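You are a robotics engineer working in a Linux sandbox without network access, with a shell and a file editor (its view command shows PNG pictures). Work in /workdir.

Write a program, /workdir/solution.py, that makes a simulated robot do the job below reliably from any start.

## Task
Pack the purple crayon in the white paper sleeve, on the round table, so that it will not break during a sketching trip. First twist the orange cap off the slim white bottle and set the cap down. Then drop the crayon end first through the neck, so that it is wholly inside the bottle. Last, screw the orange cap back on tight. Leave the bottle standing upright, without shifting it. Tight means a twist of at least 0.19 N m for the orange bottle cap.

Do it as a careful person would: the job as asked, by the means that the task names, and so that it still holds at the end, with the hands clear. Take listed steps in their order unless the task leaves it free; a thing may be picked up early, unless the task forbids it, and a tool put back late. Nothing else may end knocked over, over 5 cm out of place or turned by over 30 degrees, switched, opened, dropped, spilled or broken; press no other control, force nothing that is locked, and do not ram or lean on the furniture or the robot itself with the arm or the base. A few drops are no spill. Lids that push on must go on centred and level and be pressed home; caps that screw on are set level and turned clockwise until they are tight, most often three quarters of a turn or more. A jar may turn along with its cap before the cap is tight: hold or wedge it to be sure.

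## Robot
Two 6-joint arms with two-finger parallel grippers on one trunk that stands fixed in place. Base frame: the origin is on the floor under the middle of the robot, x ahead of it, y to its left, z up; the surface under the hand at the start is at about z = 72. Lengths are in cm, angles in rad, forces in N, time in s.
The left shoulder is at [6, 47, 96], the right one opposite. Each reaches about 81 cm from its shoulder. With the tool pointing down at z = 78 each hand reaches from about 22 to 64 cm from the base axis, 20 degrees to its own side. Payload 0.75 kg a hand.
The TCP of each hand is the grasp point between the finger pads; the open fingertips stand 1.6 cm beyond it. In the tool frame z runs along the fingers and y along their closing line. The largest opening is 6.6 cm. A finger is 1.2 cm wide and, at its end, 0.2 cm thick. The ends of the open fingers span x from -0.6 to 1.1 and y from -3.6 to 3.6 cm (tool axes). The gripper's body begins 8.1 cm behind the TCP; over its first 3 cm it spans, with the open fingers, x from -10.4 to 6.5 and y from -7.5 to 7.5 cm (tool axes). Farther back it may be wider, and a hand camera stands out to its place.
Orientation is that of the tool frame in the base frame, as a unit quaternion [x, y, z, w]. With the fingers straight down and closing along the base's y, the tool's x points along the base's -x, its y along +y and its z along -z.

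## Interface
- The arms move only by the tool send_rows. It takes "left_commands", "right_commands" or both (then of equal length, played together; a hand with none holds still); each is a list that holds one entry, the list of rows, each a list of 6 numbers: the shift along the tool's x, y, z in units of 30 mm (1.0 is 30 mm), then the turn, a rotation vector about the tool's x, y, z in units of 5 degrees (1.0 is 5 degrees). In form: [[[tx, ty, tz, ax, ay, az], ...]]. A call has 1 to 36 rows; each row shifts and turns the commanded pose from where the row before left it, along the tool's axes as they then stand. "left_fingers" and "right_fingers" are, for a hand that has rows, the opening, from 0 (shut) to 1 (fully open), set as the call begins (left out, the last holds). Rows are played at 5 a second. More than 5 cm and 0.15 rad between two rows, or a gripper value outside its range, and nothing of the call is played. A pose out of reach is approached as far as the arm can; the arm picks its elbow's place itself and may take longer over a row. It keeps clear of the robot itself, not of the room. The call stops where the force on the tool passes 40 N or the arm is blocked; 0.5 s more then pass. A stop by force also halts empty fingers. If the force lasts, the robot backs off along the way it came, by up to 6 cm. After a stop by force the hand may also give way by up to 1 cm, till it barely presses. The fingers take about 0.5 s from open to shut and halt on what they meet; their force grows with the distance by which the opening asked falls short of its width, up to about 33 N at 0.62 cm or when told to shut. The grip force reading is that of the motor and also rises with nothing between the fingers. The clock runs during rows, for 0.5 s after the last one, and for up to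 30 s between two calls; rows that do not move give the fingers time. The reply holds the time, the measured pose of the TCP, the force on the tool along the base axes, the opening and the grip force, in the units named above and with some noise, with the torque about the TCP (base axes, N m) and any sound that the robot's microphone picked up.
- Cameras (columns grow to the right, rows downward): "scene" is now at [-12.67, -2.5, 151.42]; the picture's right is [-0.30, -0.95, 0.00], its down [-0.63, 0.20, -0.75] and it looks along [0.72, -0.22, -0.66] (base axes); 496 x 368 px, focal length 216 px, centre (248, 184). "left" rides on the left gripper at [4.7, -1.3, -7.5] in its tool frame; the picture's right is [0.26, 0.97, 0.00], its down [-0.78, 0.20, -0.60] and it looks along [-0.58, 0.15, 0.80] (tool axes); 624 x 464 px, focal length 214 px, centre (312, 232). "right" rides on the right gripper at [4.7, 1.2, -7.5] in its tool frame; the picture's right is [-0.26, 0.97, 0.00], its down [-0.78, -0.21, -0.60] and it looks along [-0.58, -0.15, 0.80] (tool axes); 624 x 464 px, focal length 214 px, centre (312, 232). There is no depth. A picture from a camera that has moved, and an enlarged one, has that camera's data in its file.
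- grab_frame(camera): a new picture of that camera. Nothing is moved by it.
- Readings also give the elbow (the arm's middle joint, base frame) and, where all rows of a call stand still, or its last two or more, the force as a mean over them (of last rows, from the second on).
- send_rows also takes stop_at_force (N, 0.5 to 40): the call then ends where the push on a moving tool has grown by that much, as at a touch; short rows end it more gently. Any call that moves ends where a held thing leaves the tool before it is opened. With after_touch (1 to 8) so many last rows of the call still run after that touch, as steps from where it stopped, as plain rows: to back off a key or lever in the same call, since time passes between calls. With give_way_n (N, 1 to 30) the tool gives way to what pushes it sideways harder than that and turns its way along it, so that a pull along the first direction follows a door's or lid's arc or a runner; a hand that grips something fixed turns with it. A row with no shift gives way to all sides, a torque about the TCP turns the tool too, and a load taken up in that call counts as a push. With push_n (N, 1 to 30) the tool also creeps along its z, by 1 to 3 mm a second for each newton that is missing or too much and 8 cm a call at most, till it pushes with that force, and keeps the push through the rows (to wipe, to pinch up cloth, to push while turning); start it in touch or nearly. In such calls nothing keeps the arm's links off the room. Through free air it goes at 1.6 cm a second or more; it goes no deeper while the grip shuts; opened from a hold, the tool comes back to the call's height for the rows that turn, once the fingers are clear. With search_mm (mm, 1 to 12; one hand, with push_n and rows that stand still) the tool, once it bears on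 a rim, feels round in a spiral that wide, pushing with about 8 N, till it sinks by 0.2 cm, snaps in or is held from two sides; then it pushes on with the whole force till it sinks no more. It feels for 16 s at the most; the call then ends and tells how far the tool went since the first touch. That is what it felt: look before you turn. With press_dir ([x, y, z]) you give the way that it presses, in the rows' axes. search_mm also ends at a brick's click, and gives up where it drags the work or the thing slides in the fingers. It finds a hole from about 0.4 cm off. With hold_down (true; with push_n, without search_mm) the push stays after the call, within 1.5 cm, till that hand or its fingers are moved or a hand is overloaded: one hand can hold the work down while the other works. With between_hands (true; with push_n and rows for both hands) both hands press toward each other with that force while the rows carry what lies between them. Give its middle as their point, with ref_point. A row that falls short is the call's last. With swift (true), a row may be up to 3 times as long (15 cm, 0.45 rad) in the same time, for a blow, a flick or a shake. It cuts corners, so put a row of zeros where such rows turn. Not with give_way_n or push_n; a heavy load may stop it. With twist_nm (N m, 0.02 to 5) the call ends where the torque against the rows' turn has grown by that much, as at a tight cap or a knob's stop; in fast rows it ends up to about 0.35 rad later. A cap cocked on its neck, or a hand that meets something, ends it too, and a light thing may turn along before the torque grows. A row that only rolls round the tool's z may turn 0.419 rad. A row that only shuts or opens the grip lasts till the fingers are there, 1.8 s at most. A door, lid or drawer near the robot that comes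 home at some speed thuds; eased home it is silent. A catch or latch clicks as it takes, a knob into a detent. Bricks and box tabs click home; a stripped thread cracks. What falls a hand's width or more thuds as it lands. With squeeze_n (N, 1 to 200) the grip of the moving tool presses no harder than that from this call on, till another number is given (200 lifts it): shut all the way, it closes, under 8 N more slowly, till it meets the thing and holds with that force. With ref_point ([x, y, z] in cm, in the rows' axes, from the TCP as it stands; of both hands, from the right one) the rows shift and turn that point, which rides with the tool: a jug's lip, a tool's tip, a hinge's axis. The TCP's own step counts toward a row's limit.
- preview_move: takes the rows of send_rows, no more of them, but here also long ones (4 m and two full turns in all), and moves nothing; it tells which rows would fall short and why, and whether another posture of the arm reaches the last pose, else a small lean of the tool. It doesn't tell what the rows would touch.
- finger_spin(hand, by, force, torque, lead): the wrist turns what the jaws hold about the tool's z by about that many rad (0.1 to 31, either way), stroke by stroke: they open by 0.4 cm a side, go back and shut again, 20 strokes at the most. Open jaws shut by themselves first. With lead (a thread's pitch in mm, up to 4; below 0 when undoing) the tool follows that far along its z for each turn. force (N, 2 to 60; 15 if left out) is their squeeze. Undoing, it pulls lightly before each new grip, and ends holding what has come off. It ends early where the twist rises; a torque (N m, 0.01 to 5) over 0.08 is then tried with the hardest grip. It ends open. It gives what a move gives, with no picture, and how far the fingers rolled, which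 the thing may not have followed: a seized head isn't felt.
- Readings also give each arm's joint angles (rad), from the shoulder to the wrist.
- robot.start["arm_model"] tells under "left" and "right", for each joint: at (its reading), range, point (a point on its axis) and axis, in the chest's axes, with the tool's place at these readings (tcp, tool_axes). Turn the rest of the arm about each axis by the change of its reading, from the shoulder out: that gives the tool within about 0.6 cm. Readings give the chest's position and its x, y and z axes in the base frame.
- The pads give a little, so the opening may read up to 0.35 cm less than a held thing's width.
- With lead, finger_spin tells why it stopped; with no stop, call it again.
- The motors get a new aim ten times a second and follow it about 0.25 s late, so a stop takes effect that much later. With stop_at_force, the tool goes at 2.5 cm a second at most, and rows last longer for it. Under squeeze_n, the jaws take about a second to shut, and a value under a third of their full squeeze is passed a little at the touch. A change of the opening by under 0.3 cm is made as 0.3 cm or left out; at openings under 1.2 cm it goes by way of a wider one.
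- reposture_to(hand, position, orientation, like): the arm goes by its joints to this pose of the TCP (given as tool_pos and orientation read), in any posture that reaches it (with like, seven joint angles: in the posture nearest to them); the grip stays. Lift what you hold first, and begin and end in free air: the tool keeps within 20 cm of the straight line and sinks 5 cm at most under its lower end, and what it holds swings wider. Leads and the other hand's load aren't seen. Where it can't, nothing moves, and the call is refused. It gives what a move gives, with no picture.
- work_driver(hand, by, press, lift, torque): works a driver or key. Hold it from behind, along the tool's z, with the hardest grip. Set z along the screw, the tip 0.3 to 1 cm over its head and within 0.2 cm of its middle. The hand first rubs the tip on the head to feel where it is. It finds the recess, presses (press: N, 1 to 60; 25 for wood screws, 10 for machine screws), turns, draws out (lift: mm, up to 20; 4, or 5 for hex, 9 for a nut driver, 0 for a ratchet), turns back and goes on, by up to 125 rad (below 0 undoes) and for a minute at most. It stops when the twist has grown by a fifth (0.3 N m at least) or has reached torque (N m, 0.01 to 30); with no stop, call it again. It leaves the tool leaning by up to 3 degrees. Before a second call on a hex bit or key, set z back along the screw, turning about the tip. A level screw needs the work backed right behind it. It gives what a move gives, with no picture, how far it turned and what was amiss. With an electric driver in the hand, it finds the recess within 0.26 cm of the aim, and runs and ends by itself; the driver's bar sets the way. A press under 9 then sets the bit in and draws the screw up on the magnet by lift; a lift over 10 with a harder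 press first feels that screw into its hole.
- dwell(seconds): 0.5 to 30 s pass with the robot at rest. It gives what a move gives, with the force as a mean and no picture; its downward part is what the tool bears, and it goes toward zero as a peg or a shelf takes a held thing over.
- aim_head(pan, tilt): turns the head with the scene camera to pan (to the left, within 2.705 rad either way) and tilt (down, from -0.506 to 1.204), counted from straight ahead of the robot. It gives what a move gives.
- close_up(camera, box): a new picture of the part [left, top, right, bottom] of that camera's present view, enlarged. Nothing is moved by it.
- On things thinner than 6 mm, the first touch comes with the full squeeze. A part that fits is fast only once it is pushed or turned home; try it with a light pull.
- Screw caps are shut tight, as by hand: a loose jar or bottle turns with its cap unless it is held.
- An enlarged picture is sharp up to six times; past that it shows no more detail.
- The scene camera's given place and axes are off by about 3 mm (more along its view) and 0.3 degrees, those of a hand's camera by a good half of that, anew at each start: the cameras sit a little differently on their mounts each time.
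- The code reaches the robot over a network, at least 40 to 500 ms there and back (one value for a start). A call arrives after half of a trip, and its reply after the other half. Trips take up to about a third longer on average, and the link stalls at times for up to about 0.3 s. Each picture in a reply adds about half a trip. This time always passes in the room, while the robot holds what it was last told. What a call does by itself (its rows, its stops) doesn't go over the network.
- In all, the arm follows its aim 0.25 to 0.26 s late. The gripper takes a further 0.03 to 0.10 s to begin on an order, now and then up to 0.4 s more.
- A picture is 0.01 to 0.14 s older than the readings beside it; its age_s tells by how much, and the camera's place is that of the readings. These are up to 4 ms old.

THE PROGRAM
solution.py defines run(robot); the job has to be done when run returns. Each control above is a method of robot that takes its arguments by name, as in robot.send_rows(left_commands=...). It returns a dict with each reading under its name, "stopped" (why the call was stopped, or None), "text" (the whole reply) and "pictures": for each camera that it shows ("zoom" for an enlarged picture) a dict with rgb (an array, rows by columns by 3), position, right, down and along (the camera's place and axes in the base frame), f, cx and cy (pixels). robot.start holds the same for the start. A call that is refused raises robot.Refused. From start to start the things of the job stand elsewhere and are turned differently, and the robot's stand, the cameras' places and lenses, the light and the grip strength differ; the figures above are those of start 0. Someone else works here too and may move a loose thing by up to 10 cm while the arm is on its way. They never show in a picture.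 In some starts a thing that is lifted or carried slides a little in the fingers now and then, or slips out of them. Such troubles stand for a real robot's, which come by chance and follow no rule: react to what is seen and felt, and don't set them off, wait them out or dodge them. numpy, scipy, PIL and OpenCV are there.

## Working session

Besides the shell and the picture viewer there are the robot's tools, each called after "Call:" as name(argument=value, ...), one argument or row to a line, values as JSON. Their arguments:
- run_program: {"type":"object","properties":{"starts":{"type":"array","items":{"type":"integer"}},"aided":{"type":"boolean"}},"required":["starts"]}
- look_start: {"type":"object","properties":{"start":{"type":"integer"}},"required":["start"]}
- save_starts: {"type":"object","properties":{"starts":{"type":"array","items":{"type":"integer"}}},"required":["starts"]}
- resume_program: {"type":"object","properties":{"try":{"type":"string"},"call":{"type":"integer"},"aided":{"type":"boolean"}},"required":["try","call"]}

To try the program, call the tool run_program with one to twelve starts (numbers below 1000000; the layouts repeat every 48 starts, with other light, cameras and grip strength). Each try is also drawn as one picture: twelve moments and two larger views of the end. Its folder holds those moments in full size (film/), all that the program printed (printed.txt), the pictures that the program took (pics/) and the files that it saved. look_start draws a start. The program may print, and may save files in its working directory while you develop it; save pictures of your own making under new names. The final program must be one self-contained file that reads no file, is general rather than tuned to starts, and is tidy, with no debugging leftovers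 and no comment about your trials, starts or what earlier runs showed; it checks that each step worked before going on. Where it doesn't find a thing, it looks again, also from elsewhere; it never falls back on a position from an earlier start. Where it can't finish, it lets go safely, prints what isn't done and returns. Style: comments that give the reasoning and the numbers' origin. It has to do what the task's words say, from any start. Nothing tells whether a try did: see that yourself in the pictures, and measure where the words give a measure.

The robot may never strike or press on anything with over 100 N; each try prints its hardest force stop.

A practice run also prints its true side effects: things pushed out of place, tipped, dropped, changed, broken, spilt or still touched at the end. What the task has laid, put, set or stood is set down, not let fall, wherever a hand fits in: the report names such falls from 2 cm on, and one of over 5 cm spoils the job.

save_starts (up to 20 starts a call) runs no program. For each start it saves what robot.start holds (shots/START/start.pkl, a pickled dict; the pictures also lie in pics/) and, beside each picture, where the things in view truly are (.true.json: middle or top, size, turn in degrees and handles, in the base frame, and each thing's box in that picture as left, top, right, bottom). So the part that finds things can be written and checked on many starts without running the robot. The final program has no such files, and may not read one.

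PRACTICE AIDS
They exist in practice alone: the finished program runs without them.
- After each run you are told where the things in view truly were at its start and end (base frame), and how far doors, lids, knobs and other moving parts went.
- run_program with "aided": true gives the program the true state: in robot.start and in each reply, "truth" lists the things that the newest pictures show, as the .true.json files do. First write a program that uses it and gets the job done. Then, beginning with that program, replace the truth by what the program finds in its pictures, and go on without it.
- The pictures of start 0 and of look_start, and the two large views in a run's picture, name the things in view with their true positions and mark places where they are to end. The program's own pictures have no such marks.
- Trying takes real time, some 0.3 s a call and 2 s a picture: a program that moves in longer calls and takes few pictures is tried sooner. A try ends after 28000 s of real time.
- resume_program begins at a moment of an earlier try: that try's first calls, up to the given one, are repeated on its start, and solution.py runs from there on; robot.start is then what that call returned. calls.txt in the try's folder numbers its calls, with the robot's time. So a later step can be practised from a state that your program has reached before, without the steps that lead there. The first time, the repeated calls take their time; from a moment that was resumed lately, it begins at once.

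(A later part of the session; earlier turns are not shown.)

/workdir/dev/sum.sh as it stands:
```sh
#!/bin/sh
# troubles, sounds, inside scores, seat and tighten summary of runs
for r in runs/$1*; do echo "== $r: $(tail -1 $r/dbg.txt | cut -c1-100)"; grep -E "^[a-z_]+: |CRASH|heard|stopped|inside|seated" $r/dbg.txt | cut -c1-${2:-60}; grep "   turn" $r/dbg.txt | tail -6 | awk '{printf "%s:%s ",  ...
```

```bash
cd /workdir; sh dev/sum.sh 035 70 | grep -v "heard: thud"; grep -A22 "^draw in" runs/035_start27/dbg.txt | cut -c1-200
```

```text
== runs/035_start27: The crayon is packed and the cap is tight.
uncap: the crayon is not where it was
    inside [0.94 1.   0.94 0.92 0.88]
#188 seated 13.64 right t 234.9 pos [ 45.58 -14.87  87.73] F [4.9, 3.7
3.46:0.09 3.76:0.01 4.06:0.14 4.36:0.10 4.66:0.33 4.74:0.43 
== runs/035_start29: The crayon is packed and the cap is tight.
    inside [0.9  0.96 1.   1.   0.85]
#164 seated 13.54 right t 206.6 pos [ 34.14 -16.86  87.57] F [-4.4, -4
3.08:0.09 3.38:0.03 3.68:0.12 3.98:-0.01 4.28:0.05 4.58:0.40 
draw in right 6.55 -40 5.0 [-7.35 -3.17  0.  ]
  travel right [ 0.55  0.35  1.43  0.    1.25 -0.03] stops 2 1.6 [4. 4. 4. 4. 4.]
  sight right (([-0.35,  0.19, -0.02]), ([ 1.7, -3. ]), ([1., 1.])) 0.3 [ 1.5  0.3 -0.6 -3.2  0.2 -1.4] [-0.05  0.04 -0.01]
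  travel right [ 0.83  0.29  1.55 -0.33  1.25  0.66] stops 2 1.6 [4. 4. 4. 4. 4.]
  sight right (([ 0.05, -0.03,  0.06]), ([0.3, 0.5]), ([1., 1.])) 0.4 [ 1.7  0.3 -0.5 -3.4  0.   0.1] [ 0.    0.07 -0.04]
  travel right [0.36 0.31 1.62 0.45 1.06 1.1 ] stops 2 1.1 [4.  3.9 4.  4.  4. ]
  sight right (([-0.04, -0.37, -0.15]), ([-0.3, -0.3]), ([0.84, 0.62])) 1.2 [ 1.7  0.7 -1.3 -3.4  0.6  0.5] [0.19 0.13 0.01]
  travel right [ 0.73  0.38  1.5  -0.32  1.11 -1.15] stops 2 1.0 [4.  3.8 4.  4.  4. ]
  sight right (([-0.13, -0.02, -0.03]), ([ 0. , -0.1]), ([0.81, 0.62])) 0.4 [ 1.7  0.8 -1.4 -3.4  0.6  0.5] [ 0.23  0.1  -0.01]
  travel right [ 0.22  0.33  1.51  0.45  1.26 -0.69] stops 2 1.2 [4. 4. 4. 4. 4.]
  sight right (([-0.07, -0.05,  0.  ]), ([-0.3, -0.4]), ([1., 1.])) 1.3 [ 1.7  0.9 -1.5 -3.5  0.6  0.8] [ 0.21  0.1  -0.05]
  travel right [ 0.5  -0.06  2.3   0.16  0.28 -0.14] stops 2 1.6 [4. 4. 4. 4. 4.]
  sight right (([-0.04,  0.1 ,  0.14]), ([-0.4, -0.1]), ([1., 1.])) 1.0 [ 1.7  0.9 -1.4 -3.5  0.5  0.8] [ 0.22  0.1  -0.08]
  travel right [ 0.43 -0.54  2.15  0.06  1.53 -0.01] stops 2 1.6 [4. 4. 4. 4. 4.]
    locate 2 (([ 49.41, -18.69,  72.  ]), ([1., 1.]))
  travel right [0.77 0.93 1.03 0.16 0.54 2.71] stops 3 1.2 [4.  3.9 4.  4.  4. ]
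    locate 3 (([50.93, 10.33, 72.23]), ([0.94, 1.  , 0.93]))
    settle right [-0.01 -0.03  0.16] [ 0.14 -0.13  0.02]
    locate 3 None
uncap: the crayon is not where it was
  travel right [ 0.43 -0.54  2.15  0.06  1.53 -0.01] stops 3 1.2 [4.  3.8 4.  4.  4. ]
    locate 2 (([ 49.41, -18.7 ,  72.  ]), ([1., 1.]))
    locate 3 (([44.15,  7.6 , 72.42]), ([0.58, 1.  , 0.88]))
```

```bash
cd /workdir && ls && wc -l src/* && cat mk.sh && cat src/a_head.py
```

```text
__pycache__
dev
lay.py
m.png
m_010_start17.png
m_010_start19.png
mk.sh
mont.py
old
pics
runs
shots
solution.py
src
start0
   62 src/a_head.py
  290 src/b_vision.py
  344 src/c_arm.py
   65 src/d_room.py
  700 src/e_job.py
 1461 total
cat src/a_head.py src/b_vision.py src/c_arm.py src/d_room.py src/e_job.py dev/harness.py dev/$1.py > solution.py; python -m py_compile solution.py
from collections import namedtuple
from itertools import product

import cv2
import numpy as np
from scipy.optimize import least_squares
from scipy.spatial import cKDTree
from scipy.spatial.distance import cdist
from scipy.spatial.transform import Rotation

norm = np.linalg.norm
UP = np.array([0.0, 0.0, 1.0])
TABLE = 72.0
OPEN = 6.6

BODY = np.array([(0, 1.35), (0.15, 1.5), (12.2, 1.5), (13.2, 1.1)])
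NECK = np.array([(13.2, 1.1), (15.0, 1.1)])
CAP = np.array([(0, 1.55), (2.3, 1.55), (2.4, 1.45)])
CAP_SEAT, RIM = 13.4, 15.0
BUTT = np.array([(0, 0.4), (0.5, 0.4)])
SLEEVE = np.array([(0.5, 0.425), (7.45, 0.425)])
POINT = np.array([(7.45, 0.4), (7.8, 0.4), (9.2, 0.16)])
CRAYON_LENGTH, CRAYON_RADIUS = 9.2, 0.42


def unit(v):
    return np.asarray(v, float) / norm(v)


def turn(rotvec):
    return cv2.Rodrigues(np.asarray(rotvec, float))[0]


def rotvec(matrix):
    return Rotation.from_matrix(matrix).as_rotvec()


def frame(z, x):
    """Axes (as columns) with z as given and x as near to the given one as can be."""
    z = unit(z)
    x = unit(x - z * np.dot(x, z))
    return np.column_stack([x, np.cross(z, x), z])


def square_to(axis):
    """Two unit vectors square to the axis and to each other."""
    return frame(axis, np.eye(3)[np.argmin(np.abs(axis))]).T[:2]


def bend(a, b):
    """The smallest rotation that takes direction a to direction b."""
    cross = np.cross(unit(a), unit(b))
    return turn(cross / max(norm(cross), 1e-9) * np.arctan2(norm(cross), unit(a) @ unit(b)))


def angle(a, b):
    return np.degrees(np.arccos(np.clip(unit(a) @ unit(b), -1, 1)))


def around(middle, radius, step):
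    """A square grid of places on the table."""
    return np.insert(middle[:2] + np.mgrid[-radius:radius:step, -radius:radius:step].reshape(2, -1).T, 2, TABLE, axis=1)
```

```bash
cd /workdir && cat src/b_vision.py
```

```text
Seen = namedtuple("Seen", "base axis share doubt dbg")


class View:
    """A picture with its pinhole camera."""

    def __init__(self, picture):
        self.rgb = np.asarray(picture["rgb"], np.float32)
        self.eye = np.asarray(picture["position"], float)
        self.axes = np.array([picture["right"], picture["down"], picture["along"]], float)
        self.f = picture["f"]
        self.centre = np.array([picture["cx"], picture["cy"]]) - 0.5   # pixel centres are whole numbers
        self.size = np.array(self.rgb.shape[1::-1])

    def pixel(self, points):
        local = (np.asarray(points) - self.eye) @ self.axes.T
        return self.centre + self.f * local[..., :2] / np.maximum(local[..., 2:], 0.5)

    def ray(self, uv):
        flat = (np.asarray(uv) - self.centre) / self.f
        return np.concatenate([flat, np.ones_like(flat[..., :1])], -1) @ self.axes

    def meet(self, points, place, normal=UP):
        """Where the lines of sight through these points meet the plane through that place."""
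        sight = points - self.eye
        return self.eye + sight * ((place - self.eye) @ normal / (sight @ normal))[..., None]

    def scale(self, point):
        """Pixels per cm at that point."""
        return self.f / max((point - self.eye) @ self.axes[2], 0.5)

    def holds(self, uv, margin=0):
        return np.all((uv >= margin) & (uv <= self.size - 1 - margin), -1)

    def sample(self, uv, image=None):
        image = self.rgb if image is None else image
        count = uv.size // 2
        sheet = np.resize(np.float32(uv), (count // 1024 + 1, 1024, 2))   # remap takes neither very long nor empty maps
        out = cv2.remap(image, sheet, None, cv2.INTER_LINEAR, borderMode=cv2.BORDER_REPLICATE)
        return out.reshape(-1, *image.shape[2:])[:count].reshape(uv.shape[:-1] + image.shape[2:])


def pale(rgb):
    r, g, b = np.moveaxis(rgb, -1, 0)
    return np.minimum((r + 8) / (0.6 * g + 0.4 * b + 8), 1.1)


def orange(rgb):
    r, g, b = np.moveaxis(rgb, -1, 0)
    return np.clip((np.minimum(r, 2.0 * g) - b) / (r + 25), 0, 0.7)


def purple(rgb):
    r, g, b = np.moveaxis(rgb, -1, 0)
    return np.clip(np.minimum(r - 0.9 * g, b - np.maximum(g, 0.6 * r)) / (g + 30), -0.1, 0.3)


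CAPPED = [(CAP + [CAP_SEAT, 0], orange), (BODY, pale)]
UNCAPPED = [(BODY, pale), (NECK, pale)]
LOOSE_CAP = [(CAP, orange)]
CRAYON = [(POINT, purple), (SLEEVE, pale), (BUTT, purple)]


def rings(base, axis, profile, count=72):
    phi = np.arange(count) * 2 * np.pi / count
    circle = np.column_stack([np.cos(phi), np.sin(phi)]) @ square_to(axis)
    return np.vstack([base + s * axis + r * circle for s, r in profile])


def outline(view, base, axis, parts, gap=5.0):
    """Points on the visible outline: places, outward normals in the picture, part numbers."""
    found = []
    for number, (profile, _) in enumerate(parts):
        points = rings(base, axis, profile)
        hull = cv2.convexHull(view.pixel(points).astype(np.float32), returnPoints=False)[:, 0]
        points = points[np.append(hull, hull[0])]
        uv = view.pixel(points)
        side = np.diff(uv, axis=0)
        length = np.maximum(norm(side, axis=1), 1e-6)
        ends = np.append(0, np.cumsum(length))
        at = np.linspace(0, ends[-1], min(int(ends[-1] / gap) + 1, 400), endpoint=False)
        i = np.searchsorted(ends, at, side="right") - 1
        share = (at - ends[i]) / length[i]
        depth = np.maximum((points - view.eye) @ view.axes[2], 0.5)
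        share = share * depth[i] / (share * depth[i] + (1 - share) * depth[i + 1])
        place = points[i] + share[:, None] * (points[i + 1] - points[i])
        normal = np.column_stack([side[i, 1], -side[i, 0]]) / length[i, None]
        seen = view.holds(view.pixel(place), 4)
        # a point is hidden where its line of sight passes through another part
        sight = place[:, None] + np.linspace(0, 1, 150)[:, None] * (view.eye - place)[:, None] - base
        height = sight @ axis
        radius = norm(sight - height[..., None] * axis, axis=-1)
        for other, (shape, _) in enumerate(parts):
            if other != number:
                seen &= ~np.any(radius < np.interp(height, *shape.T, left=-1, right=-1) + 0.04, 1)
        found.append((place[seen], normal[seen], np.full(seen.sum(), number)))
    return [np.concatenate(column) for column in zip(*found)]


def find_edges(view, uv, normal, look, reach):
    """How far out along each normal the thing's colour ends, and how clear that edge is."""
    steps = np.arange(-int(reach) - 5, int(reach) + 6)
    tangent = normal[:, ::-1] * [-1, 1]
    strip = np.mean([view.sample(uv[:, None] + steps[:, None] * normal[:, None] + k * tangent[:, None])
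                     for k in (-1.5, -0.5, 0.5, 1.5)], 0)
    inner = (strip[:, 2:-8] + strip[:, 3:-7]) / 2
    outer = (strip[:, 7:-3] + strip[:, 8:-2]) / 2
    contrast = look(inner) - look(outer)
    if look is pale:
        # against the fingers or burnt-out cloth, white stands out by its brightness alone
        step = np.abs(np.log((inner.mean(-1) + 8) / (outer.mean(-1) + 8)))
        contrast = np.maximum(contrast, np.minimum(0.25 * step, 0.13) * (pale(inner) > 0.92))
    slope = norm(strip[:, 6:-4] - strip[:, 4:-6], axis=-1)
    rows = np.arange(len(uv))
    score = np.maximum(contrast, 0) * np.sqrt(slope)
    best = np.argmax(score * (1 - 0.3 * (steps[5:-5] / max(reach, 1)) ** 2), 1)
    # to a fraction of a pixel: the middle of the step from the inner to the outer colour
    change = (inner - outer)[rows, best]
    near = strip[rows[:, None], best[:, None] + np.arange(2, 9)]
    fall = np.maximum(-np.diff(np.einsum("nkc,nc->nk", near, change), axis=1), 0) ** 2 + 1e-9
    offset = steps[5:-5][best] + fall @ np.arange(-2.5, 3) / fall.sum(1)
    return offset, contrast[rows, best], inner[rows, best]


def fit(view, base, axis, parts, reach=0.6, free=(2.0, 2.0, 0.1), hidden=None):
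    """Refine the pose of a turned shape on its outline."""
    base0, axis0 = base, axis
    reach = reach * view.scale(base + axis * np.mean([p[:, 0].mean() for p, _ in parts]))
    for reach in np.maximum(reach * np.array([1, 0.7, 0.4, 0.2, 0.1, 0.05]), 3):
        place, normal, part = outline(view, base, axis, parts)
        if hidden is not None:
            keep = ~hidden(view, place)
            place, normal, part = place[keep], normal[keep], part[keep]
        if len(place) < 10:
            return None
        uv = view.pixel(place)
        offset, weight = np.zeros((2, len(place)))
        for number, (_, look) in enumerate(parts):
            mine = part == number
            if mine.any():
                offset[mine], contrast, colour = find_edges(view, uv[mine], normal[mine], look, reach)
                bright = (colour[:, 0] > 0.4 * np.median(colour[:, 0])) | (look is purple)
                weight[mine] = np.clip((contrast - 0.03) / 0.12, 0, 1) * bright
        across = square_to(axis)
        moves = [np.broadcast_to(e, place.shape) for e in np.eye(3)]
        moves += [np.outer((place - base) @ axis, e) - np.outer((place - base) @ e, axis) for e in across]
        jac = np.column_stack([np.sum((view.pixel(place + 1e-3 * m) - uv) * normal, 1) / 1e-3 for m in moves])
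        prior = np.diag(1 / np.square([free[0], free[0], free[1], free[2], free[2]]))
        back = np.append(base0 - base, across @ (axis0 - axis))
        step = np.zeros(5)
        for width in np.geomspace(reach, max(reach / 6, 0.7), 8):
            w = weight / (1 + ((offset - jac @ step) / width) ** 2) ** 2
            info = jac.T @ (w[:, None] * jac) / 4 + prior
            step = np.linalg.solve(info, jac.T @ (w * offset) / 4 + prior @ back)
        base, axis = base + step[:3], unit(axis + step[3:] @ across)
    good = (weight > 0.3) & (np.abs(offset - jac @ step) < 1.5)
    share = np.array([good[part == k].mean() if np.any(part == k) else 0 for k in range(len(parts))])
    return Seen(base, axis, share, np.linalg.inv(info), (uv, normal, offset, weight, good, place, part))


def snap(view, base, axis, parts, swing=0.14, twist=0.1, hidden=None):
    """Coarse search: the turn of the camera that lays the outline on the clearest edges."""
    place, normal, part = outline(view, base, axis, parts)
    if hidden is not None:
        keep = ~hidden(view, place)
        place, normal, part = place[keep], normal[keep], part[keep]
    if len(place) < 10:
        return base, axis
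    thin = slice(None, None, len(place) // 120 + 1)
    place, normal, part = place[thin], normal[thin], part[thin]
    middle = place.mean(0)
    blur = max(1.5, 0.2 * min(p[:, 1].max() for p, _ in parts) * view.scale(middle))
    slopes = []
    for _, look in parts:
        smooth = cv2.GaussianBlur(look(view.rgb).astype(np.float32), (0, 0), blur)
        slopes.append(np.dstack(np.gradient(smooth)[::-1]) * blur * 2.5)
    along = unit(middle - view.eye)
    grid = np.arange(-swing, swing + 1e-6, max(blur / view.f, swing / 25))
    pairs = np.stack(np.meshgrid(grid, grid), -1).reshape(-1, 2)
    best = (-np.inf, None)
    for roll in np.linspace(-twist, twist, 7):
        turns = Rotation.from_rotvec(pairs @ square_to(along) + roll * along).as_matrix()
        uv = view.pixel(view.eye + np.einsum("kij,nj->kni", turns, place - view.eye))
        score = np.zeros(len(turns))
        for number, slope in enumerate(slopes):
            mine = part == number
            if mine.any():
                edge = -np.sum(view.sample(uv[:, mine], slope) * normal[mine], -1)
                score += np.sum(np.clip(edge, -0.05, 0.2) * view.holds(uv[:, mine]), 1)
        score *= 1 - 0.1 * np.sum(pairs ** 2, 1) / swing ** 2
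        if score.max() > best[0]:
            best = score.max(), turns[score.argmax()]
    return view.eye + best[1] @ (base - view.eye), best[1] @ axis


def stripes(view, parts, bases, axes):
    """For many poses at once: how much more each part has its colour than what lies beside it."""
    side = np.cross(axes, bases - view.eye)
    side /= norm(side, axis=1, keepdims=True)
    scores = []
    for profile, look in parts:
        image = look(view.rgb).astype(np.float32)
        s = np.linspace(profile[0, 0] + 0.1, profile[-1, 0] - 0.1, 7)
        middle = bases[:, None] + s[:, None] * axes[:, None]
        out = np.interp(s, *profile.T)[:, None] * side[:, None]
        half = [np.minimum(view.sample(view.pixel(middle), image), view.sample(view.pixel(middle + 0.5 * k * out), image))
                - view.sample(view.pixel(middle + k * (1.2 * out + 0.35 * side[:, None])), image) for k in (-1, 1)]
        scores.append(np.clip(np.minimum(*half), -0.1, 0.3).mean(1))
    return np.mean(scores, 0)


def search(view, parts, middle, radius, count):
    """The likeliest poses of a thing that stands or lies on the table between those corners."""
    lying = parts is CRAYON
    grid = middle[:2] + np.mgrid[-radius:radius:0.25, -radius:radius:0.25].reshape(2, -1).T
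    found = []
    for profile, look in [part for part in parts if part[1] is parts[0][1]]:
        along = profile[:, 0].mean()
        seeds = np.insert(grid, 2, TABLE + (CRAYON_RADIUS if lying else along), axis=1)
        uv = view.pixel(seeds)
        seeds, uv = seeds[view.holds(uv)], uv[view.holds(uv)].round().astype(int)
        strength = look(view.rgb[uv[:, 1], uv[:, 0]])
        seeds = seeds[strength > (0.8 if look is pale else 0.12)]
        yaws = np.radians(np.arange(0, 360, 3))
        for axis in np.column_stack([np.cos(yaws), np.sin(yaws), 0 * yaws]) if lying else [UP]:
            found.append(np.hstack([seeds - along * axis, np.broadcast_to(axis, seeds.shape)]))
    poses = np.vstack(found)
    if not len(poses):
        return []
    score = stripes(view, parts, poses[:, :3], poses[:, 3:])
    best = []
    while len(best) < count and score.max() > 0.05:
        pose = poses[score.argmax()]
        best.append((pose[:3], pose[3:]))
        score[norm(poses[:, :3] - pose[:3], axis=1) < 3] = 0
    return best


def locate(view, parts, middle, radius, rise=0.01, hidden=None):
    """The thing's pose on the table near that place, or None where no outline there bears it out."""
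    lying = parts is CRAYON
    fits = [fit(view, base, axis, parts, 0.4 if lying else 1.2, (1.5, rise, 0.1 if lying else 0.03), hidden)
            for base, axis in search(view, parts, middle, radius, 2)]
    seen = max(filter(None, fits), key=lambda seen: seen.share.mean(), default=None)
    print('    locate', len(parts), seen and (seen.base.round(2), seen.share.round(2)))  # dbg
    if seen is None or seen.share.mean() < 0.55 or seen.share[0] < 0.35:
        return None
    if lying:
        butt, tip = view.meet(seen.base + np.outer([0, CRAYON_LENGTH], seen.axis), seen.base)
        seen = seen._replace(base=butt, axis=unit(tip - butt))
    return seen


def locate_held(view, ends, pivot, hidden):
    """The ends of the hanging crayon, as far as one picture tells; it may have slid or swivelled about the pivot."""
    axis = unit(ends[1] - ends[0])
    facing = frame(axis, pivot - view.eye)[:, 0]
    slide, aside, swivel = np.mgrid[-3:3.1:0.15, -1.2:1.3:0.12, -0.6:0.61:0.03].reshape(3, -1, 1)
    spins = Rotation.from_rotvec(swivel * facing)
    bases = pivot + spins.apply(ends[0] - pivot + slide * axis + aside * np.cross(axis, facing))
    axes = spins.apply(axis)
    change = norm(np.hstack([slide, 2 * aside, 5 * swivel]), axis=1)
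    best = np.argmax(stripes(view, CRAYON, bases, axes) - 0.01 * change)
    seen = fit(view, bases[best], axes[best], CRAYON, 0.25, (0.3, 0.3, 0.05), hidden)
    print('    held', np.hstack([slide, aside, swivel])[best].round(2), seen and seen.share.round(2))  # dbg
    if seen is None or seen.share.sum() < 1.0 and seen.share[1] < 0.55:
        return None
    # where neither end shows (one in the neck, one in a glare), nothing speaks for a slide
    back = (ends[0] - seen.base) @ seen.axis * (seen.share[::2].max() < 0.45)
    return seen.base + np.outer([back, back + CRAYON_LENGTH], seen.axis)


def crayon_inside(view, foot):
    """Whether a look down the neck shows the crayon's upper end: a faint circle in the dark."""
    top = foot + (CRAYON_LENGTH - 0.5) * UP
    shade = cv2.GaussianBlur(np.log(view.rgb.mean(2) + 8), (0, 0), 1.5)
    slope = np.dstack(np.gradient(shade)[::-1])
    grid = np.mgrid[-1.2:1.2:0.025, -1.2:1.2:0.025, 0:1].reshape(3, -1).T
    middles = view.pixel(top + grid[norm(grid, axis=1) < 1.2])
    phi = np.arange(48) * np.pi / 24
    outward = np.column_stack([np.cos(phi), np.sin(phi)])
    scores = []
    for radius in np.arange(0.36, 0.44, 0.02) * view.scale(top):
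        edge = view.sample(middles[:, None] + radius * outward, slope)
        across, along = np.sum(edge * outward, -1), np.sum(edge * outward[:, ::-1] * [-1, 1], -1)
        scores.append(np.mean((np.abs(across) > 3 * np.abs(along)) & (np.abs(across) > 0.015), 1).max())
    print('    inside', np.round(scores, 2))  # dbg
    return max(scores) > 0.62
```

```bash
cd /workdir && cat src/c_arm.py src/d_room.py
```

```text
TIP = 1.6
STILL = [0.0] * 6
HOME = np.array([0, 0, 2, 0, 1.4, 0])


def block(x, y, z):
    return list(product(*[np.linspace(low, high, int((high - low) / 2.6) + 2) for low, high in (x, y, z)]))


HULL = np.array(block((-2.6, 2.6), (-7.5, 7.5), (-11.5, -7.5)) + block((-10.4, 6.5), (-2.3, 2.3), (-13, -8))
                + block((-3, 3), (-3, 3), (-24, -13))
                + [(x * (0.85 + 0.3 * d), y * (3.5 + 0.3 * d), TIP - d)
                   for x in (-1, 0, 1) for y in (-1, 1) for d in (0, 2.3, 4.6, 7)])


class Trouble(Exception):
    """A step has not worked."""


class Link:
    """The robot's calls; keeps the newest readings."""

    def __init__(self, robot):
        self.robot = robot
        self.now = dict(robot.start)

    def __call__(self, name, **arguments):
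        try:
            reply = getattr(self.robot, name)(**arguments)
        except self.robot.Refused as refusal:
            raise Trouble(f"{name} was refused: {refusal}") from None
        self.now.update({key: value for key, value in reply.items() if value is not None})
        return reply


def about_z(a):
    return np.array([[np.cos(a), -np.sin(a), 0], [np.sin(a), np.cos(a), 0], [0, 0, 1]])


def about_y(a):
    return np.array([[np.cos(a), 0, np.sin(a)], [0, 1, 0], [-np.sin(a), 0, np.cos(a)]])


class Chain:
    """An arm's geometry: waist, shoulder, elbow and a wrist whose three axes meet."""

    LIVE = [0, 1, 3, 4, 5, 6]   # the third of the seven listed joints does not move

    def __init__(self, model, chest):
        points = np.array(model["point"] + [model["tcp"]]) + chest
        self.shoulder = points[1]
        self.upper, self.fore, self.nose = norm(np.diff(points[[1, 3, 5, 7]], axis=0), axis=1)
        upper = points[3] - points[1]
        self.kink = np.arctan2(upper @ np.cross(model["axis"][1], UP), upper[2]) - model["at"][1]
        mirror = np.sign(model["axis"][0][2])
        self.signs = np.array([mirror, 1, 1, mirror, 1, mirror])
        self.limits = np.sort(np.array(model["range"])[self.LIVE].T * self.signs, axis=0)

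    def forward(self, q):
        waist = about_z(q[0])
        forearm = waist @ about_y(q[1] + q[2])
        axes = forearm @ about_z(q[3]) @ about_y(q[4]) @ about_z(q[5])
        elbow = self.shoulder + self.upper * waist @ about_y(q[1] + self.kink)[:, 2]
        return elbow + self.fore * forearm[:, 2] + self.nose * axes[:, 2], axes

    def slack(self, place, axes):
        """How much farther from the shoulder the wrist could be."""
        return self.upper + self.fore - norm(place - self.nose * axes[:, 2] - self.shoulder)

    def inverse(self, place, axes):
        """Both wrist postures with the elbow up; none if the pose is out of reach."""
        wrist = place - self.nose * axes[:, 2] - self.shoulder
        span = norm(wrist)
        if not 5 < span < self.upper + self.fore - 0.05:
            return []
        spread = (self.upper ** 2 - self.fore ** 2) / span
        up, down = np.arccos((span + spread) / 2 / self.upper), np.arccos((span - spread) / 2 / self.fore)
        yaw, lean = np.arctan2(wrist[1], wrist[0]), np.arccos(wrist[2] / span)
        rest = (about_z(yaw) @ about_y(lean + down)).T @ axes
        return [np.array([yaw, lean - up - self.kink, up + down + self.kink,
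                          np.arctan2(s * rest[1, 2], s * rest[0, 2]), s * np.arccos(np.clip(rest[2, 2], -1, 1)),
                          np.arctan2(s * rest[2, 1], -s * rest[2, 0])]) for s in (1, -1)]


class Arm:
    """One arm. Poses are true ones, as far as the camera has shown; joint angles are read ones."""

    def __init__(self, link, hand):
        self.link, self.hand = link, hand
        self.chain = Chain(link.now["arm_model"][hand], link.now["chest position"])
        self.shoulder = self.chain.shoulder
        self.errors = np.zeros(12)   # joint zeros; shift and turn of the camera on its mount
        self.sightings = []
        self.droop = np.zeros(6)
        self.load = []               # points on what it carries, in the tool's axes
        self.rest = None             # the pose in which what it carries would rest on the table
        self.aim = self.chain.forward(self.joints)
        self.picture = link.now["pictures"][hand]
        place, axes = self.aim
        lens = View(self.picture)
        self.lens = axes.T @ (lens.eye - place), lens.axes @ axes

    def read(self, name):
        return self.link.now[f"{self.hand}_{name}"]

    @property
    def joints(self):
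        """The encoders' steps of 1.5 mrad, refined with the finer reading of the tool's place."""
        q = np.array(self.read("joint angles"))[Chain.LIVE] * self.chain.signs
        place = self.chain.forward(q)[0]
        jac = np.column_stack([(self.chain.forward(q + d)[0] - place) / 1e-4 for d in 1e-4 * np.eye(6)])
        return q + np.linalg.solve(jac.T @ jac + 200 * np.eye(6), jac.T @ (self.read("tool_pos") - place))

    def forward(self, q):
        return self.chain.forward(q + self.errors[:6])

    @property
    def pose(self):
        return self.forward(self.joints)

    def postures(self, place, axes, margin=0.0):
        found = [(q - self.errors[:6] + np.pi) % (2 * np.pi) - np.pi for q in self.chain.inverse(place, axes)]
        low, high = self.chain.limits
        return [q for q in found if np.all((q >= low + margin) & (q <= high - margin))]

    def nearest(self, place, axes, like, margin=0.0):
        return min(self.postures(place, axes, margin), key=lambda q: norm(q - like), default=None)

    def hull(self, place, axes):
        return place + np.vstack([HULL, *self.load]) @ axes.T

    def outward(self, place):
        return unit((place - self.shoulder) * [1, 1, 0])

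    def pitched(self, place, pitch):
        """Tool axes pointing away from the shoulder and down by pitch degrees, the camera below."""
        out, a = self.outward(place), np.radians(pitch)
        return frame(out * np.cos(a) - UP * np.sin(a), -out * np.sin(a) - UP * np.cos(a))

    def over(self, place, axis, roll):
        """Tool axes pointing down along that axis, with the last joint at this angle."""
        q = self.nearest(place, bend(UP, axis) @ self.pitched(place, 90), HOME)
        if q is None:
            raise Trouble(f"the {self.hand} arm cannot reach down at {np.round(place, 1)}")
        return self.forward(np.append(q[:5], roll))[1]

    # --- the hand's camera

    def hides(self, view, points):
        """Which points the fingers cover: wedges that grow by 0.3 cm a cm from tips 1.7 cm wide."""
        place, axes = self.pose
        sight = points[:, None] + np.linspace(0, 1, 120)[:, None] * (view.eye - points)[:, None]
        x, y, z = np.moveaxis((sight - place) @ axes, -1, 0)
        wedge, out = 0.3 * (TIP - z), np.abs(y) - self.read("grip_width") / 2
        return np.any((z < TIP + 0.1) & (np.abs(x - 0.25) < 1.0 + wedge) & (out > -0.1) & (out < 0.5 + wedge), 1)

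    def camera(self, q, eye, axes, errors):
        """The true place and axes of the camera from those that are given at these joints."""
        (read, read_axes), (true, true_axes) = self.chain.forward(q), self.chain.forward(q + errors[:6])
        return (true + true_axes @ (read_axes.T @ (eye - read) + errors[6:9]),
                axes @ read_axes @ (true_axes @ turn(errors[9:])).T)

    def correct(self, view, q=None):
        view.given = getattr(view, "given", None) or (self.joints if q is None else q, view.eye, view.axes)
        view.eye, view.axes = self.camera(*view.given, self.errors)
        return view

    def view_at(self, q):
        view = View(self.picture)
        place, axes = self.chain.forward(q)
        view.eye, view.axes = place + axes @ self.lens[0], self.lens[1] @ axes.T
        return self.correct(view, q)

    def look(self, points, margin=0.08):
        return self.correct(close_up(self.link, self.hand, self.view_at(self.joints), points, margin))

    def learn(self, view, seen, foot):
        """Add a sighting of the upright bottle at a known place, and fit the errors to all sightings."""
        # beyond the picture's own doubt, play in the gears leaves about 1 mm and 0.2 degrees
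        doubt = seen.doubt + np.diag(np.square([0.1, 0.1, 0.1, 0.0035, 0.0035]))
        self.sightings.append((view.given, view.axes @ (seen.base - view.eye), view.axes @ seen.axis, foot,
                               square_to(seen.axis), np.linalg.cholesky(np.linalg.inv(doubt)).T))
        # joint zeros are off by degrees, the camera by 2 mm and 0.2 degrees
        usual = np.array([0.02, 0.025, 0.025, 0.05, 0.05, 0.05] + [0.2] * 3 + [0.004] * 3)

        def misses(scaled):
            out = [scaled]
            for given, base, axis, place, across, weight in self.sightings:
                eye, axes = self.camera(*given, scaled * usual)
                out.append(weight @ np.append(eye + base @ axes - place, across @ (axis @ axes - UP)))
            return np.concatenate(out)

        best = least_squares(misses, self.errors / usual, loss="soft_l1", f_scale=2.0)
        self.errors = best.x * usual
        return np.abs(best.fun[-5:]).max()

    # --- motion

    def band(self, q):
        """How far the command must lie from a joint before it slides: the middle and half width.

        The middle is the sag under the links' weight, the half width the friction (rad, measured
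        by turning each joint back and forth).
        """
        upper, fore = np.sin(q[1] + self.chain.kink), np.sin(q[1] + q[2])
        nose = self.chain.forward(q)[1][:, 2] @ about_z(q[0])[:, 0]
        sag = np.array([0, 0.021 * upper + 0.0075 * fore, 0.0066 * fore + 0.0014 * nose, 0, 0.0044 * nose, 0])
        return self.droop - sag, np.array([0.003, 0.019, 0.006, 0.003, 0.004, 0.004])

    def rows_to(self, poses):
        """Rows that lead the command through these read poses, within the limits of a row."""
        rows = []
        for place, axes in poses:
            start, start_axes = self.aim
            spin = rotvec(start_axes.T @ axes)
            count = int(max(norm(place - start) / 4.5, norm(spin) / 0.14)) + 1
            for i in range(count):
                shift = (start_axes @ turn(spin * i / count)).T @ (place - start) / count
                rows.append([float(v) for v in np.append(shift / 3.0, np.degrees(spin / count) / 5.0)])
            self.aim = place, axes
        return rows

    def send(self, rows, fingers=None, **options):
        if fingers is not None:
            options[f"{self.hand}_fingers"] = float(np.clip(fingers / OPEN, 0, 1))
        for i in range(0, len(rows), 36):
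            reply = self.link("send_rows", **{f"{self.hand}_commands": [rows[i:i + 36]]}, **options)
            if reply["stopped"]:
                self.halt(reply["stopped"])
            if "out of reach" in reply["text"]:
                raise Trouble(f"the {self.hand} arm fell short of its aim")

    def halt(self, why):
        self.aim = self.chain.forward(self.joints)   # a stop sets the command to the measured pose
        raise Trouble(f"the {self.hand} arm was stopped: {why}")

    def open(self, width=OPEN):
        self.send([STILL] * 2, fingers=width)

    def grip(self, squeeze, width):
        """Shut the fingers on a thing of that width; the pads give by up to 0.35 cm."""
        self.send([STILL] * 6, fingers=0, squeeze_n=squeeze)
        if self.read("grip_width") > width:
            self.send([STILL] * 6)   # the gripper is late at times
        self.check_grip(width)

    def check_grip(self, width):
        if not 0.7 * width - 0.1 < self.read("grip_width") < width + 0.25:
            raise Trouble(f"the {self.hand} fingers read {self.read('grip_width')} cm on a thing of {width} cm")

    def nudge(self, shift):
        """Move the command alone, as for a light lasting push."""
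        self.send(self.rows_to([(self.aim[0] + shift, self.aim[1])]))

    def roll(self, by, rate, rise=0.0):
        """Turn the last joint alone, by rate rad a row at most."""
        count = int(abs(by) / rate) + 1
        place, axes = self.aim
        self.aim = place - rise * axes[:, 2], axes @ about_z(by)
        row = [0.0, 0.0, float(-rise / count / 3.0), 0.0, 0.0, float(np.degrees(by / count) / 5.0)]
        self.send([row] * count + [STILL] * 2)

    def path(self, place, axes=None, step=2.0):
        """The joints along the straight way to that pose, or None if the arm has no such way."""
        path = [self.joints]
        start, start_axes = self.forward(path[0])
        spin = rotvec(start_axes.T @ axes) if axes is not None else np.zeros(3)
        count = int(max(norm(place - start) / step, norm(spin) / 0.1)) + 1
        for share in np.arange(1, count + 1) / count:
            path.append(self.nearest(start + share * (place - start), start_axes @ turn(share * spin), path[-1]))
            if path[-1] is None or np.abs(path[-1] - path[-2]).max() > 0.6:
                return None
        return path

    def line(self, place, axes=None, step=2.0, free=True):
        """Go straight. The command leads each joint by its friction, and then goes back to neutral."""
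        path = self.path(place, axes, step)
        if path is None:
            raise Trouble(f"the {self.hand} arm has no straight way to {np.round(place, 1)}")
        aims, way = [], np.zeros(6)
        for before, q in zip(path, path[1:]):
            way = np.clip(way + (q - before) / 0.003, -1, 1)
            middle, half = self.band(q)
            aims += [before + middle + way * half] * (not aims) + [q + middle + way * half]
        self.send(self.rows_to([self.chain.forward(q) for q in aims + [aims[-1], path[-1] + middle]]))
        self.link.note('edge', self.hand, path[0], path[-1], way, self.joints, free, self.droop.copy())  # dbg
        if free:
            self.droop = np.clip(self.droop + 0.4 * np.clip(path[-1] - self.joints, -0.015, 0.015), -0.012, 0.012)

    def sink(self, place, axes):
        """Go down toward that pose, and tell whether something bears the tool before it is there."""
        self.line(place, axes, step=0.4, free=False)
        print('    sink', (self.pose[0] - place).round(2), self.read('contact_force'))  # dbg
        return self.pose[0][2] - place[2] + self.read("contact_force")[2] / 40 > 0.7

    def lower(self, place, axes):
        """Go down to where something stops the tool at about that place."""
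        if not any(self.sink(place - depth * UP, axes) for depth in (0.4, 0.8, 1.2, 1.6, 2.0)):
            raise Trouble(f"nothing bears the {self.hand} tool at {np.round(place, 1)}")

    def settle(self, place, axes, within=0.15, tries=4, step=2.0):
        """Go straight, and again till the tool is there; its height scatters three times as much."""
        for _ in range(tries):
            self.line(place, axes, step)
            here, here_axes = self.pose
            miss = norm((here - place) * [1, 1, 0.35])
            print('    settle', self.hand, (here - place).round(2), np.degrees(rotvec(here_axes @ axes.T)).round(2))  # dbg
            if miss < within and norm(rotvec(here_axes.T @ axes)) < 0.1 * within:
                break
        if miss > 1:
            raise Trouble(f"the {self.hand} tool stays {miss:.1f} cm off its aim")

    def swing(self, goal):
        """Go by the joints. Long swings may be refused; shorter pieces of them are not."""
        start, stride, left = self.joints, 1.5, True
        while left:
            left = int(np.abs(goal - start)[:5].max() / stride)
            q = start + (goal - start) / (left + 1)
            place, axes = self.chain.forward(q + self.band(q)[0])
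            try:
                stopped = self.link("reposture_to", hand=self.hand, position=[float(v) for v in place],
                                    orientation=[float(v) for v in Rotation.from_matrix(axes).as_quat()],
                                    like=[float(v) for v in np.insert(q * self.chain.signs, 2, 0.0)])["stopped"]
            except Trouble:
                print('   refused', start.round(2), q.round(2))  # dbg
                stride, left = np.abs(q - start)[:5].max() * 0.6, True
                if stride < 0.1:
                    raise
                continue
            start, self.aim = q, (place, axes)
            if stopped:
                self.halt(stopped)


def close_up(link, camera, whole, points, margin):
    """An enlarged picture that holds these points, with a margin (rad) round them."""
    uv = whole.pixel(points)
    low, high = uv.min(0) - margin * whole.f, uv.max(0) + margin * whole.f
    half = whole.size * np.clip(np.max((high - low) / whole.size), 1 / 6, 1) / 2
    middle = np.clip((low + high) / 2, half, whole.size - half)
    box = [int(round(v)) for v in np.append(middle - half, middle + half)]
    return View(link("close_up", camera=camera, box=box)["pictures"]["zoom"])


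class Scene:
    """The head's camera."""

    MIDDLE = np.array([46.0, 0.0, TABLE])   # of the stretch of table that the arms reach

    def __init__(self, link):
        self.link = link
        self.whole = View(link.now["pictures"]["scene"])
        self.bare = self.solid = None
        self.centre = self.MIDDLE

    def zoom(self, points, margin=0.02):
        return close_up(self.link, "scene", self.whole, np.asarray(points), margin)

    def views(self):
        """Enlarged pictures of the table: its middle first, then the parts round it."""
        for shift in [(0, 0), (0, -35), (0, 35), (20, 0)]:
            yield self.zoom([self.MIDDLE + (shift[0] + x, shift[1] + y, z)
                             for x in (-22, 22) for y in (-34, 34) for z in (0, 8)], 0)

    def find_near(self, parts, place, radius=11):
        return locate(self.zoom([place + 4 * UP]), parts, place, radius)

    def find(self, parts, last=None):
        """Look where the thing was last, then over the whole table."""
        seen = None if last is None else self.find_near(parts, last)
        if seen:
            return seen
        for view in self.views():
            for base, axis in search(view, parts, self.MIDDLE, 50, 3):
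                seen = self.find_near(parts, base + (parts is CRAYON) * axis * CRAYON_LENGTH / 2, 7)
                if seen:
                    return seen
        return None

    def survey(self, known):
        """Map the bare cloth, and the room that things other than the known ones (point sets) may fill."""
        view = self.whole = View(self.link("grab_frame", camera="scene")["pictures"]["scene"])
        rgb = cv2.GaussianBlur(view.rgb, (0, 0), 0.8)
        cloth = np.uint8(pale(rgb) < np.interp(rgb[..., 1], (170, 245), (0.84, 1.02)))   # sunlit cloth burns out
        _, labels, _, centres = cv2.connectedComponentsWithStats(cv2.morphologyEx(cloth, cv2.MORPH_OPEN, np.ones((3, 3))))
        table = 1 + np.bincount(labels[view.size[1] // 3:].ravel())[1:].argmax()
        top = cv2.fillConvexPoly(0 * cloth, cv2.convexHull(cv2.findNonZero(np.uint8(labels == table))), 1)
        self.bare = cv2.distanceTransform(top & cloth, cv2.DIST_L2, 5)
        self.centre = view.meet(view.eye + view.ray(centres[table]), TABLE * UP)
        for points in known:
            hull = cv2.convexHull(np.int32(view.pixel(points).round()))
            cv2.polylines(cv2.fillConvexPoly(cloth, hull, 1), [hull], True, 1, 6)
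        # a thing may stand wherever the cloth is hidden, and be as tall as no cloth shows behind it
        cells = around(self.MIDDLE, 45, 1.0)
        cells = cells[view.sample(view.pixel(cells), cv2.erode(top, np.ones((27, 27)))) > 0]
        columns = cells[:, None] + np.arange(28)[:, None] * UP
        filled = np.cumprod(view.sample(view.pixel(columns), np.float32(cloth)) < 0.5, 1) > 0
        self.solid = cKDTree(columns[filled & filled[:, 4:5]])   # under 4 cm: glints, or too low for the hand's body

    def room_at(self, places):
        """How far (cm) the cloth is bare round these places on the table."""
        uv = self.whole.pixel(places)
        return self.whole.sample(uv, self.bare) / self.whole.scale(self.MIDDLE) * self.whole.holds(uv)

    def gap(self, points):
        """The least distance from these points to the other things on the table, up to 5 cm."""
        return 5.0 if self.solid is None else min(self.solid.query(points, distance_upper_bound=5)[0].min(), 5.0)
```

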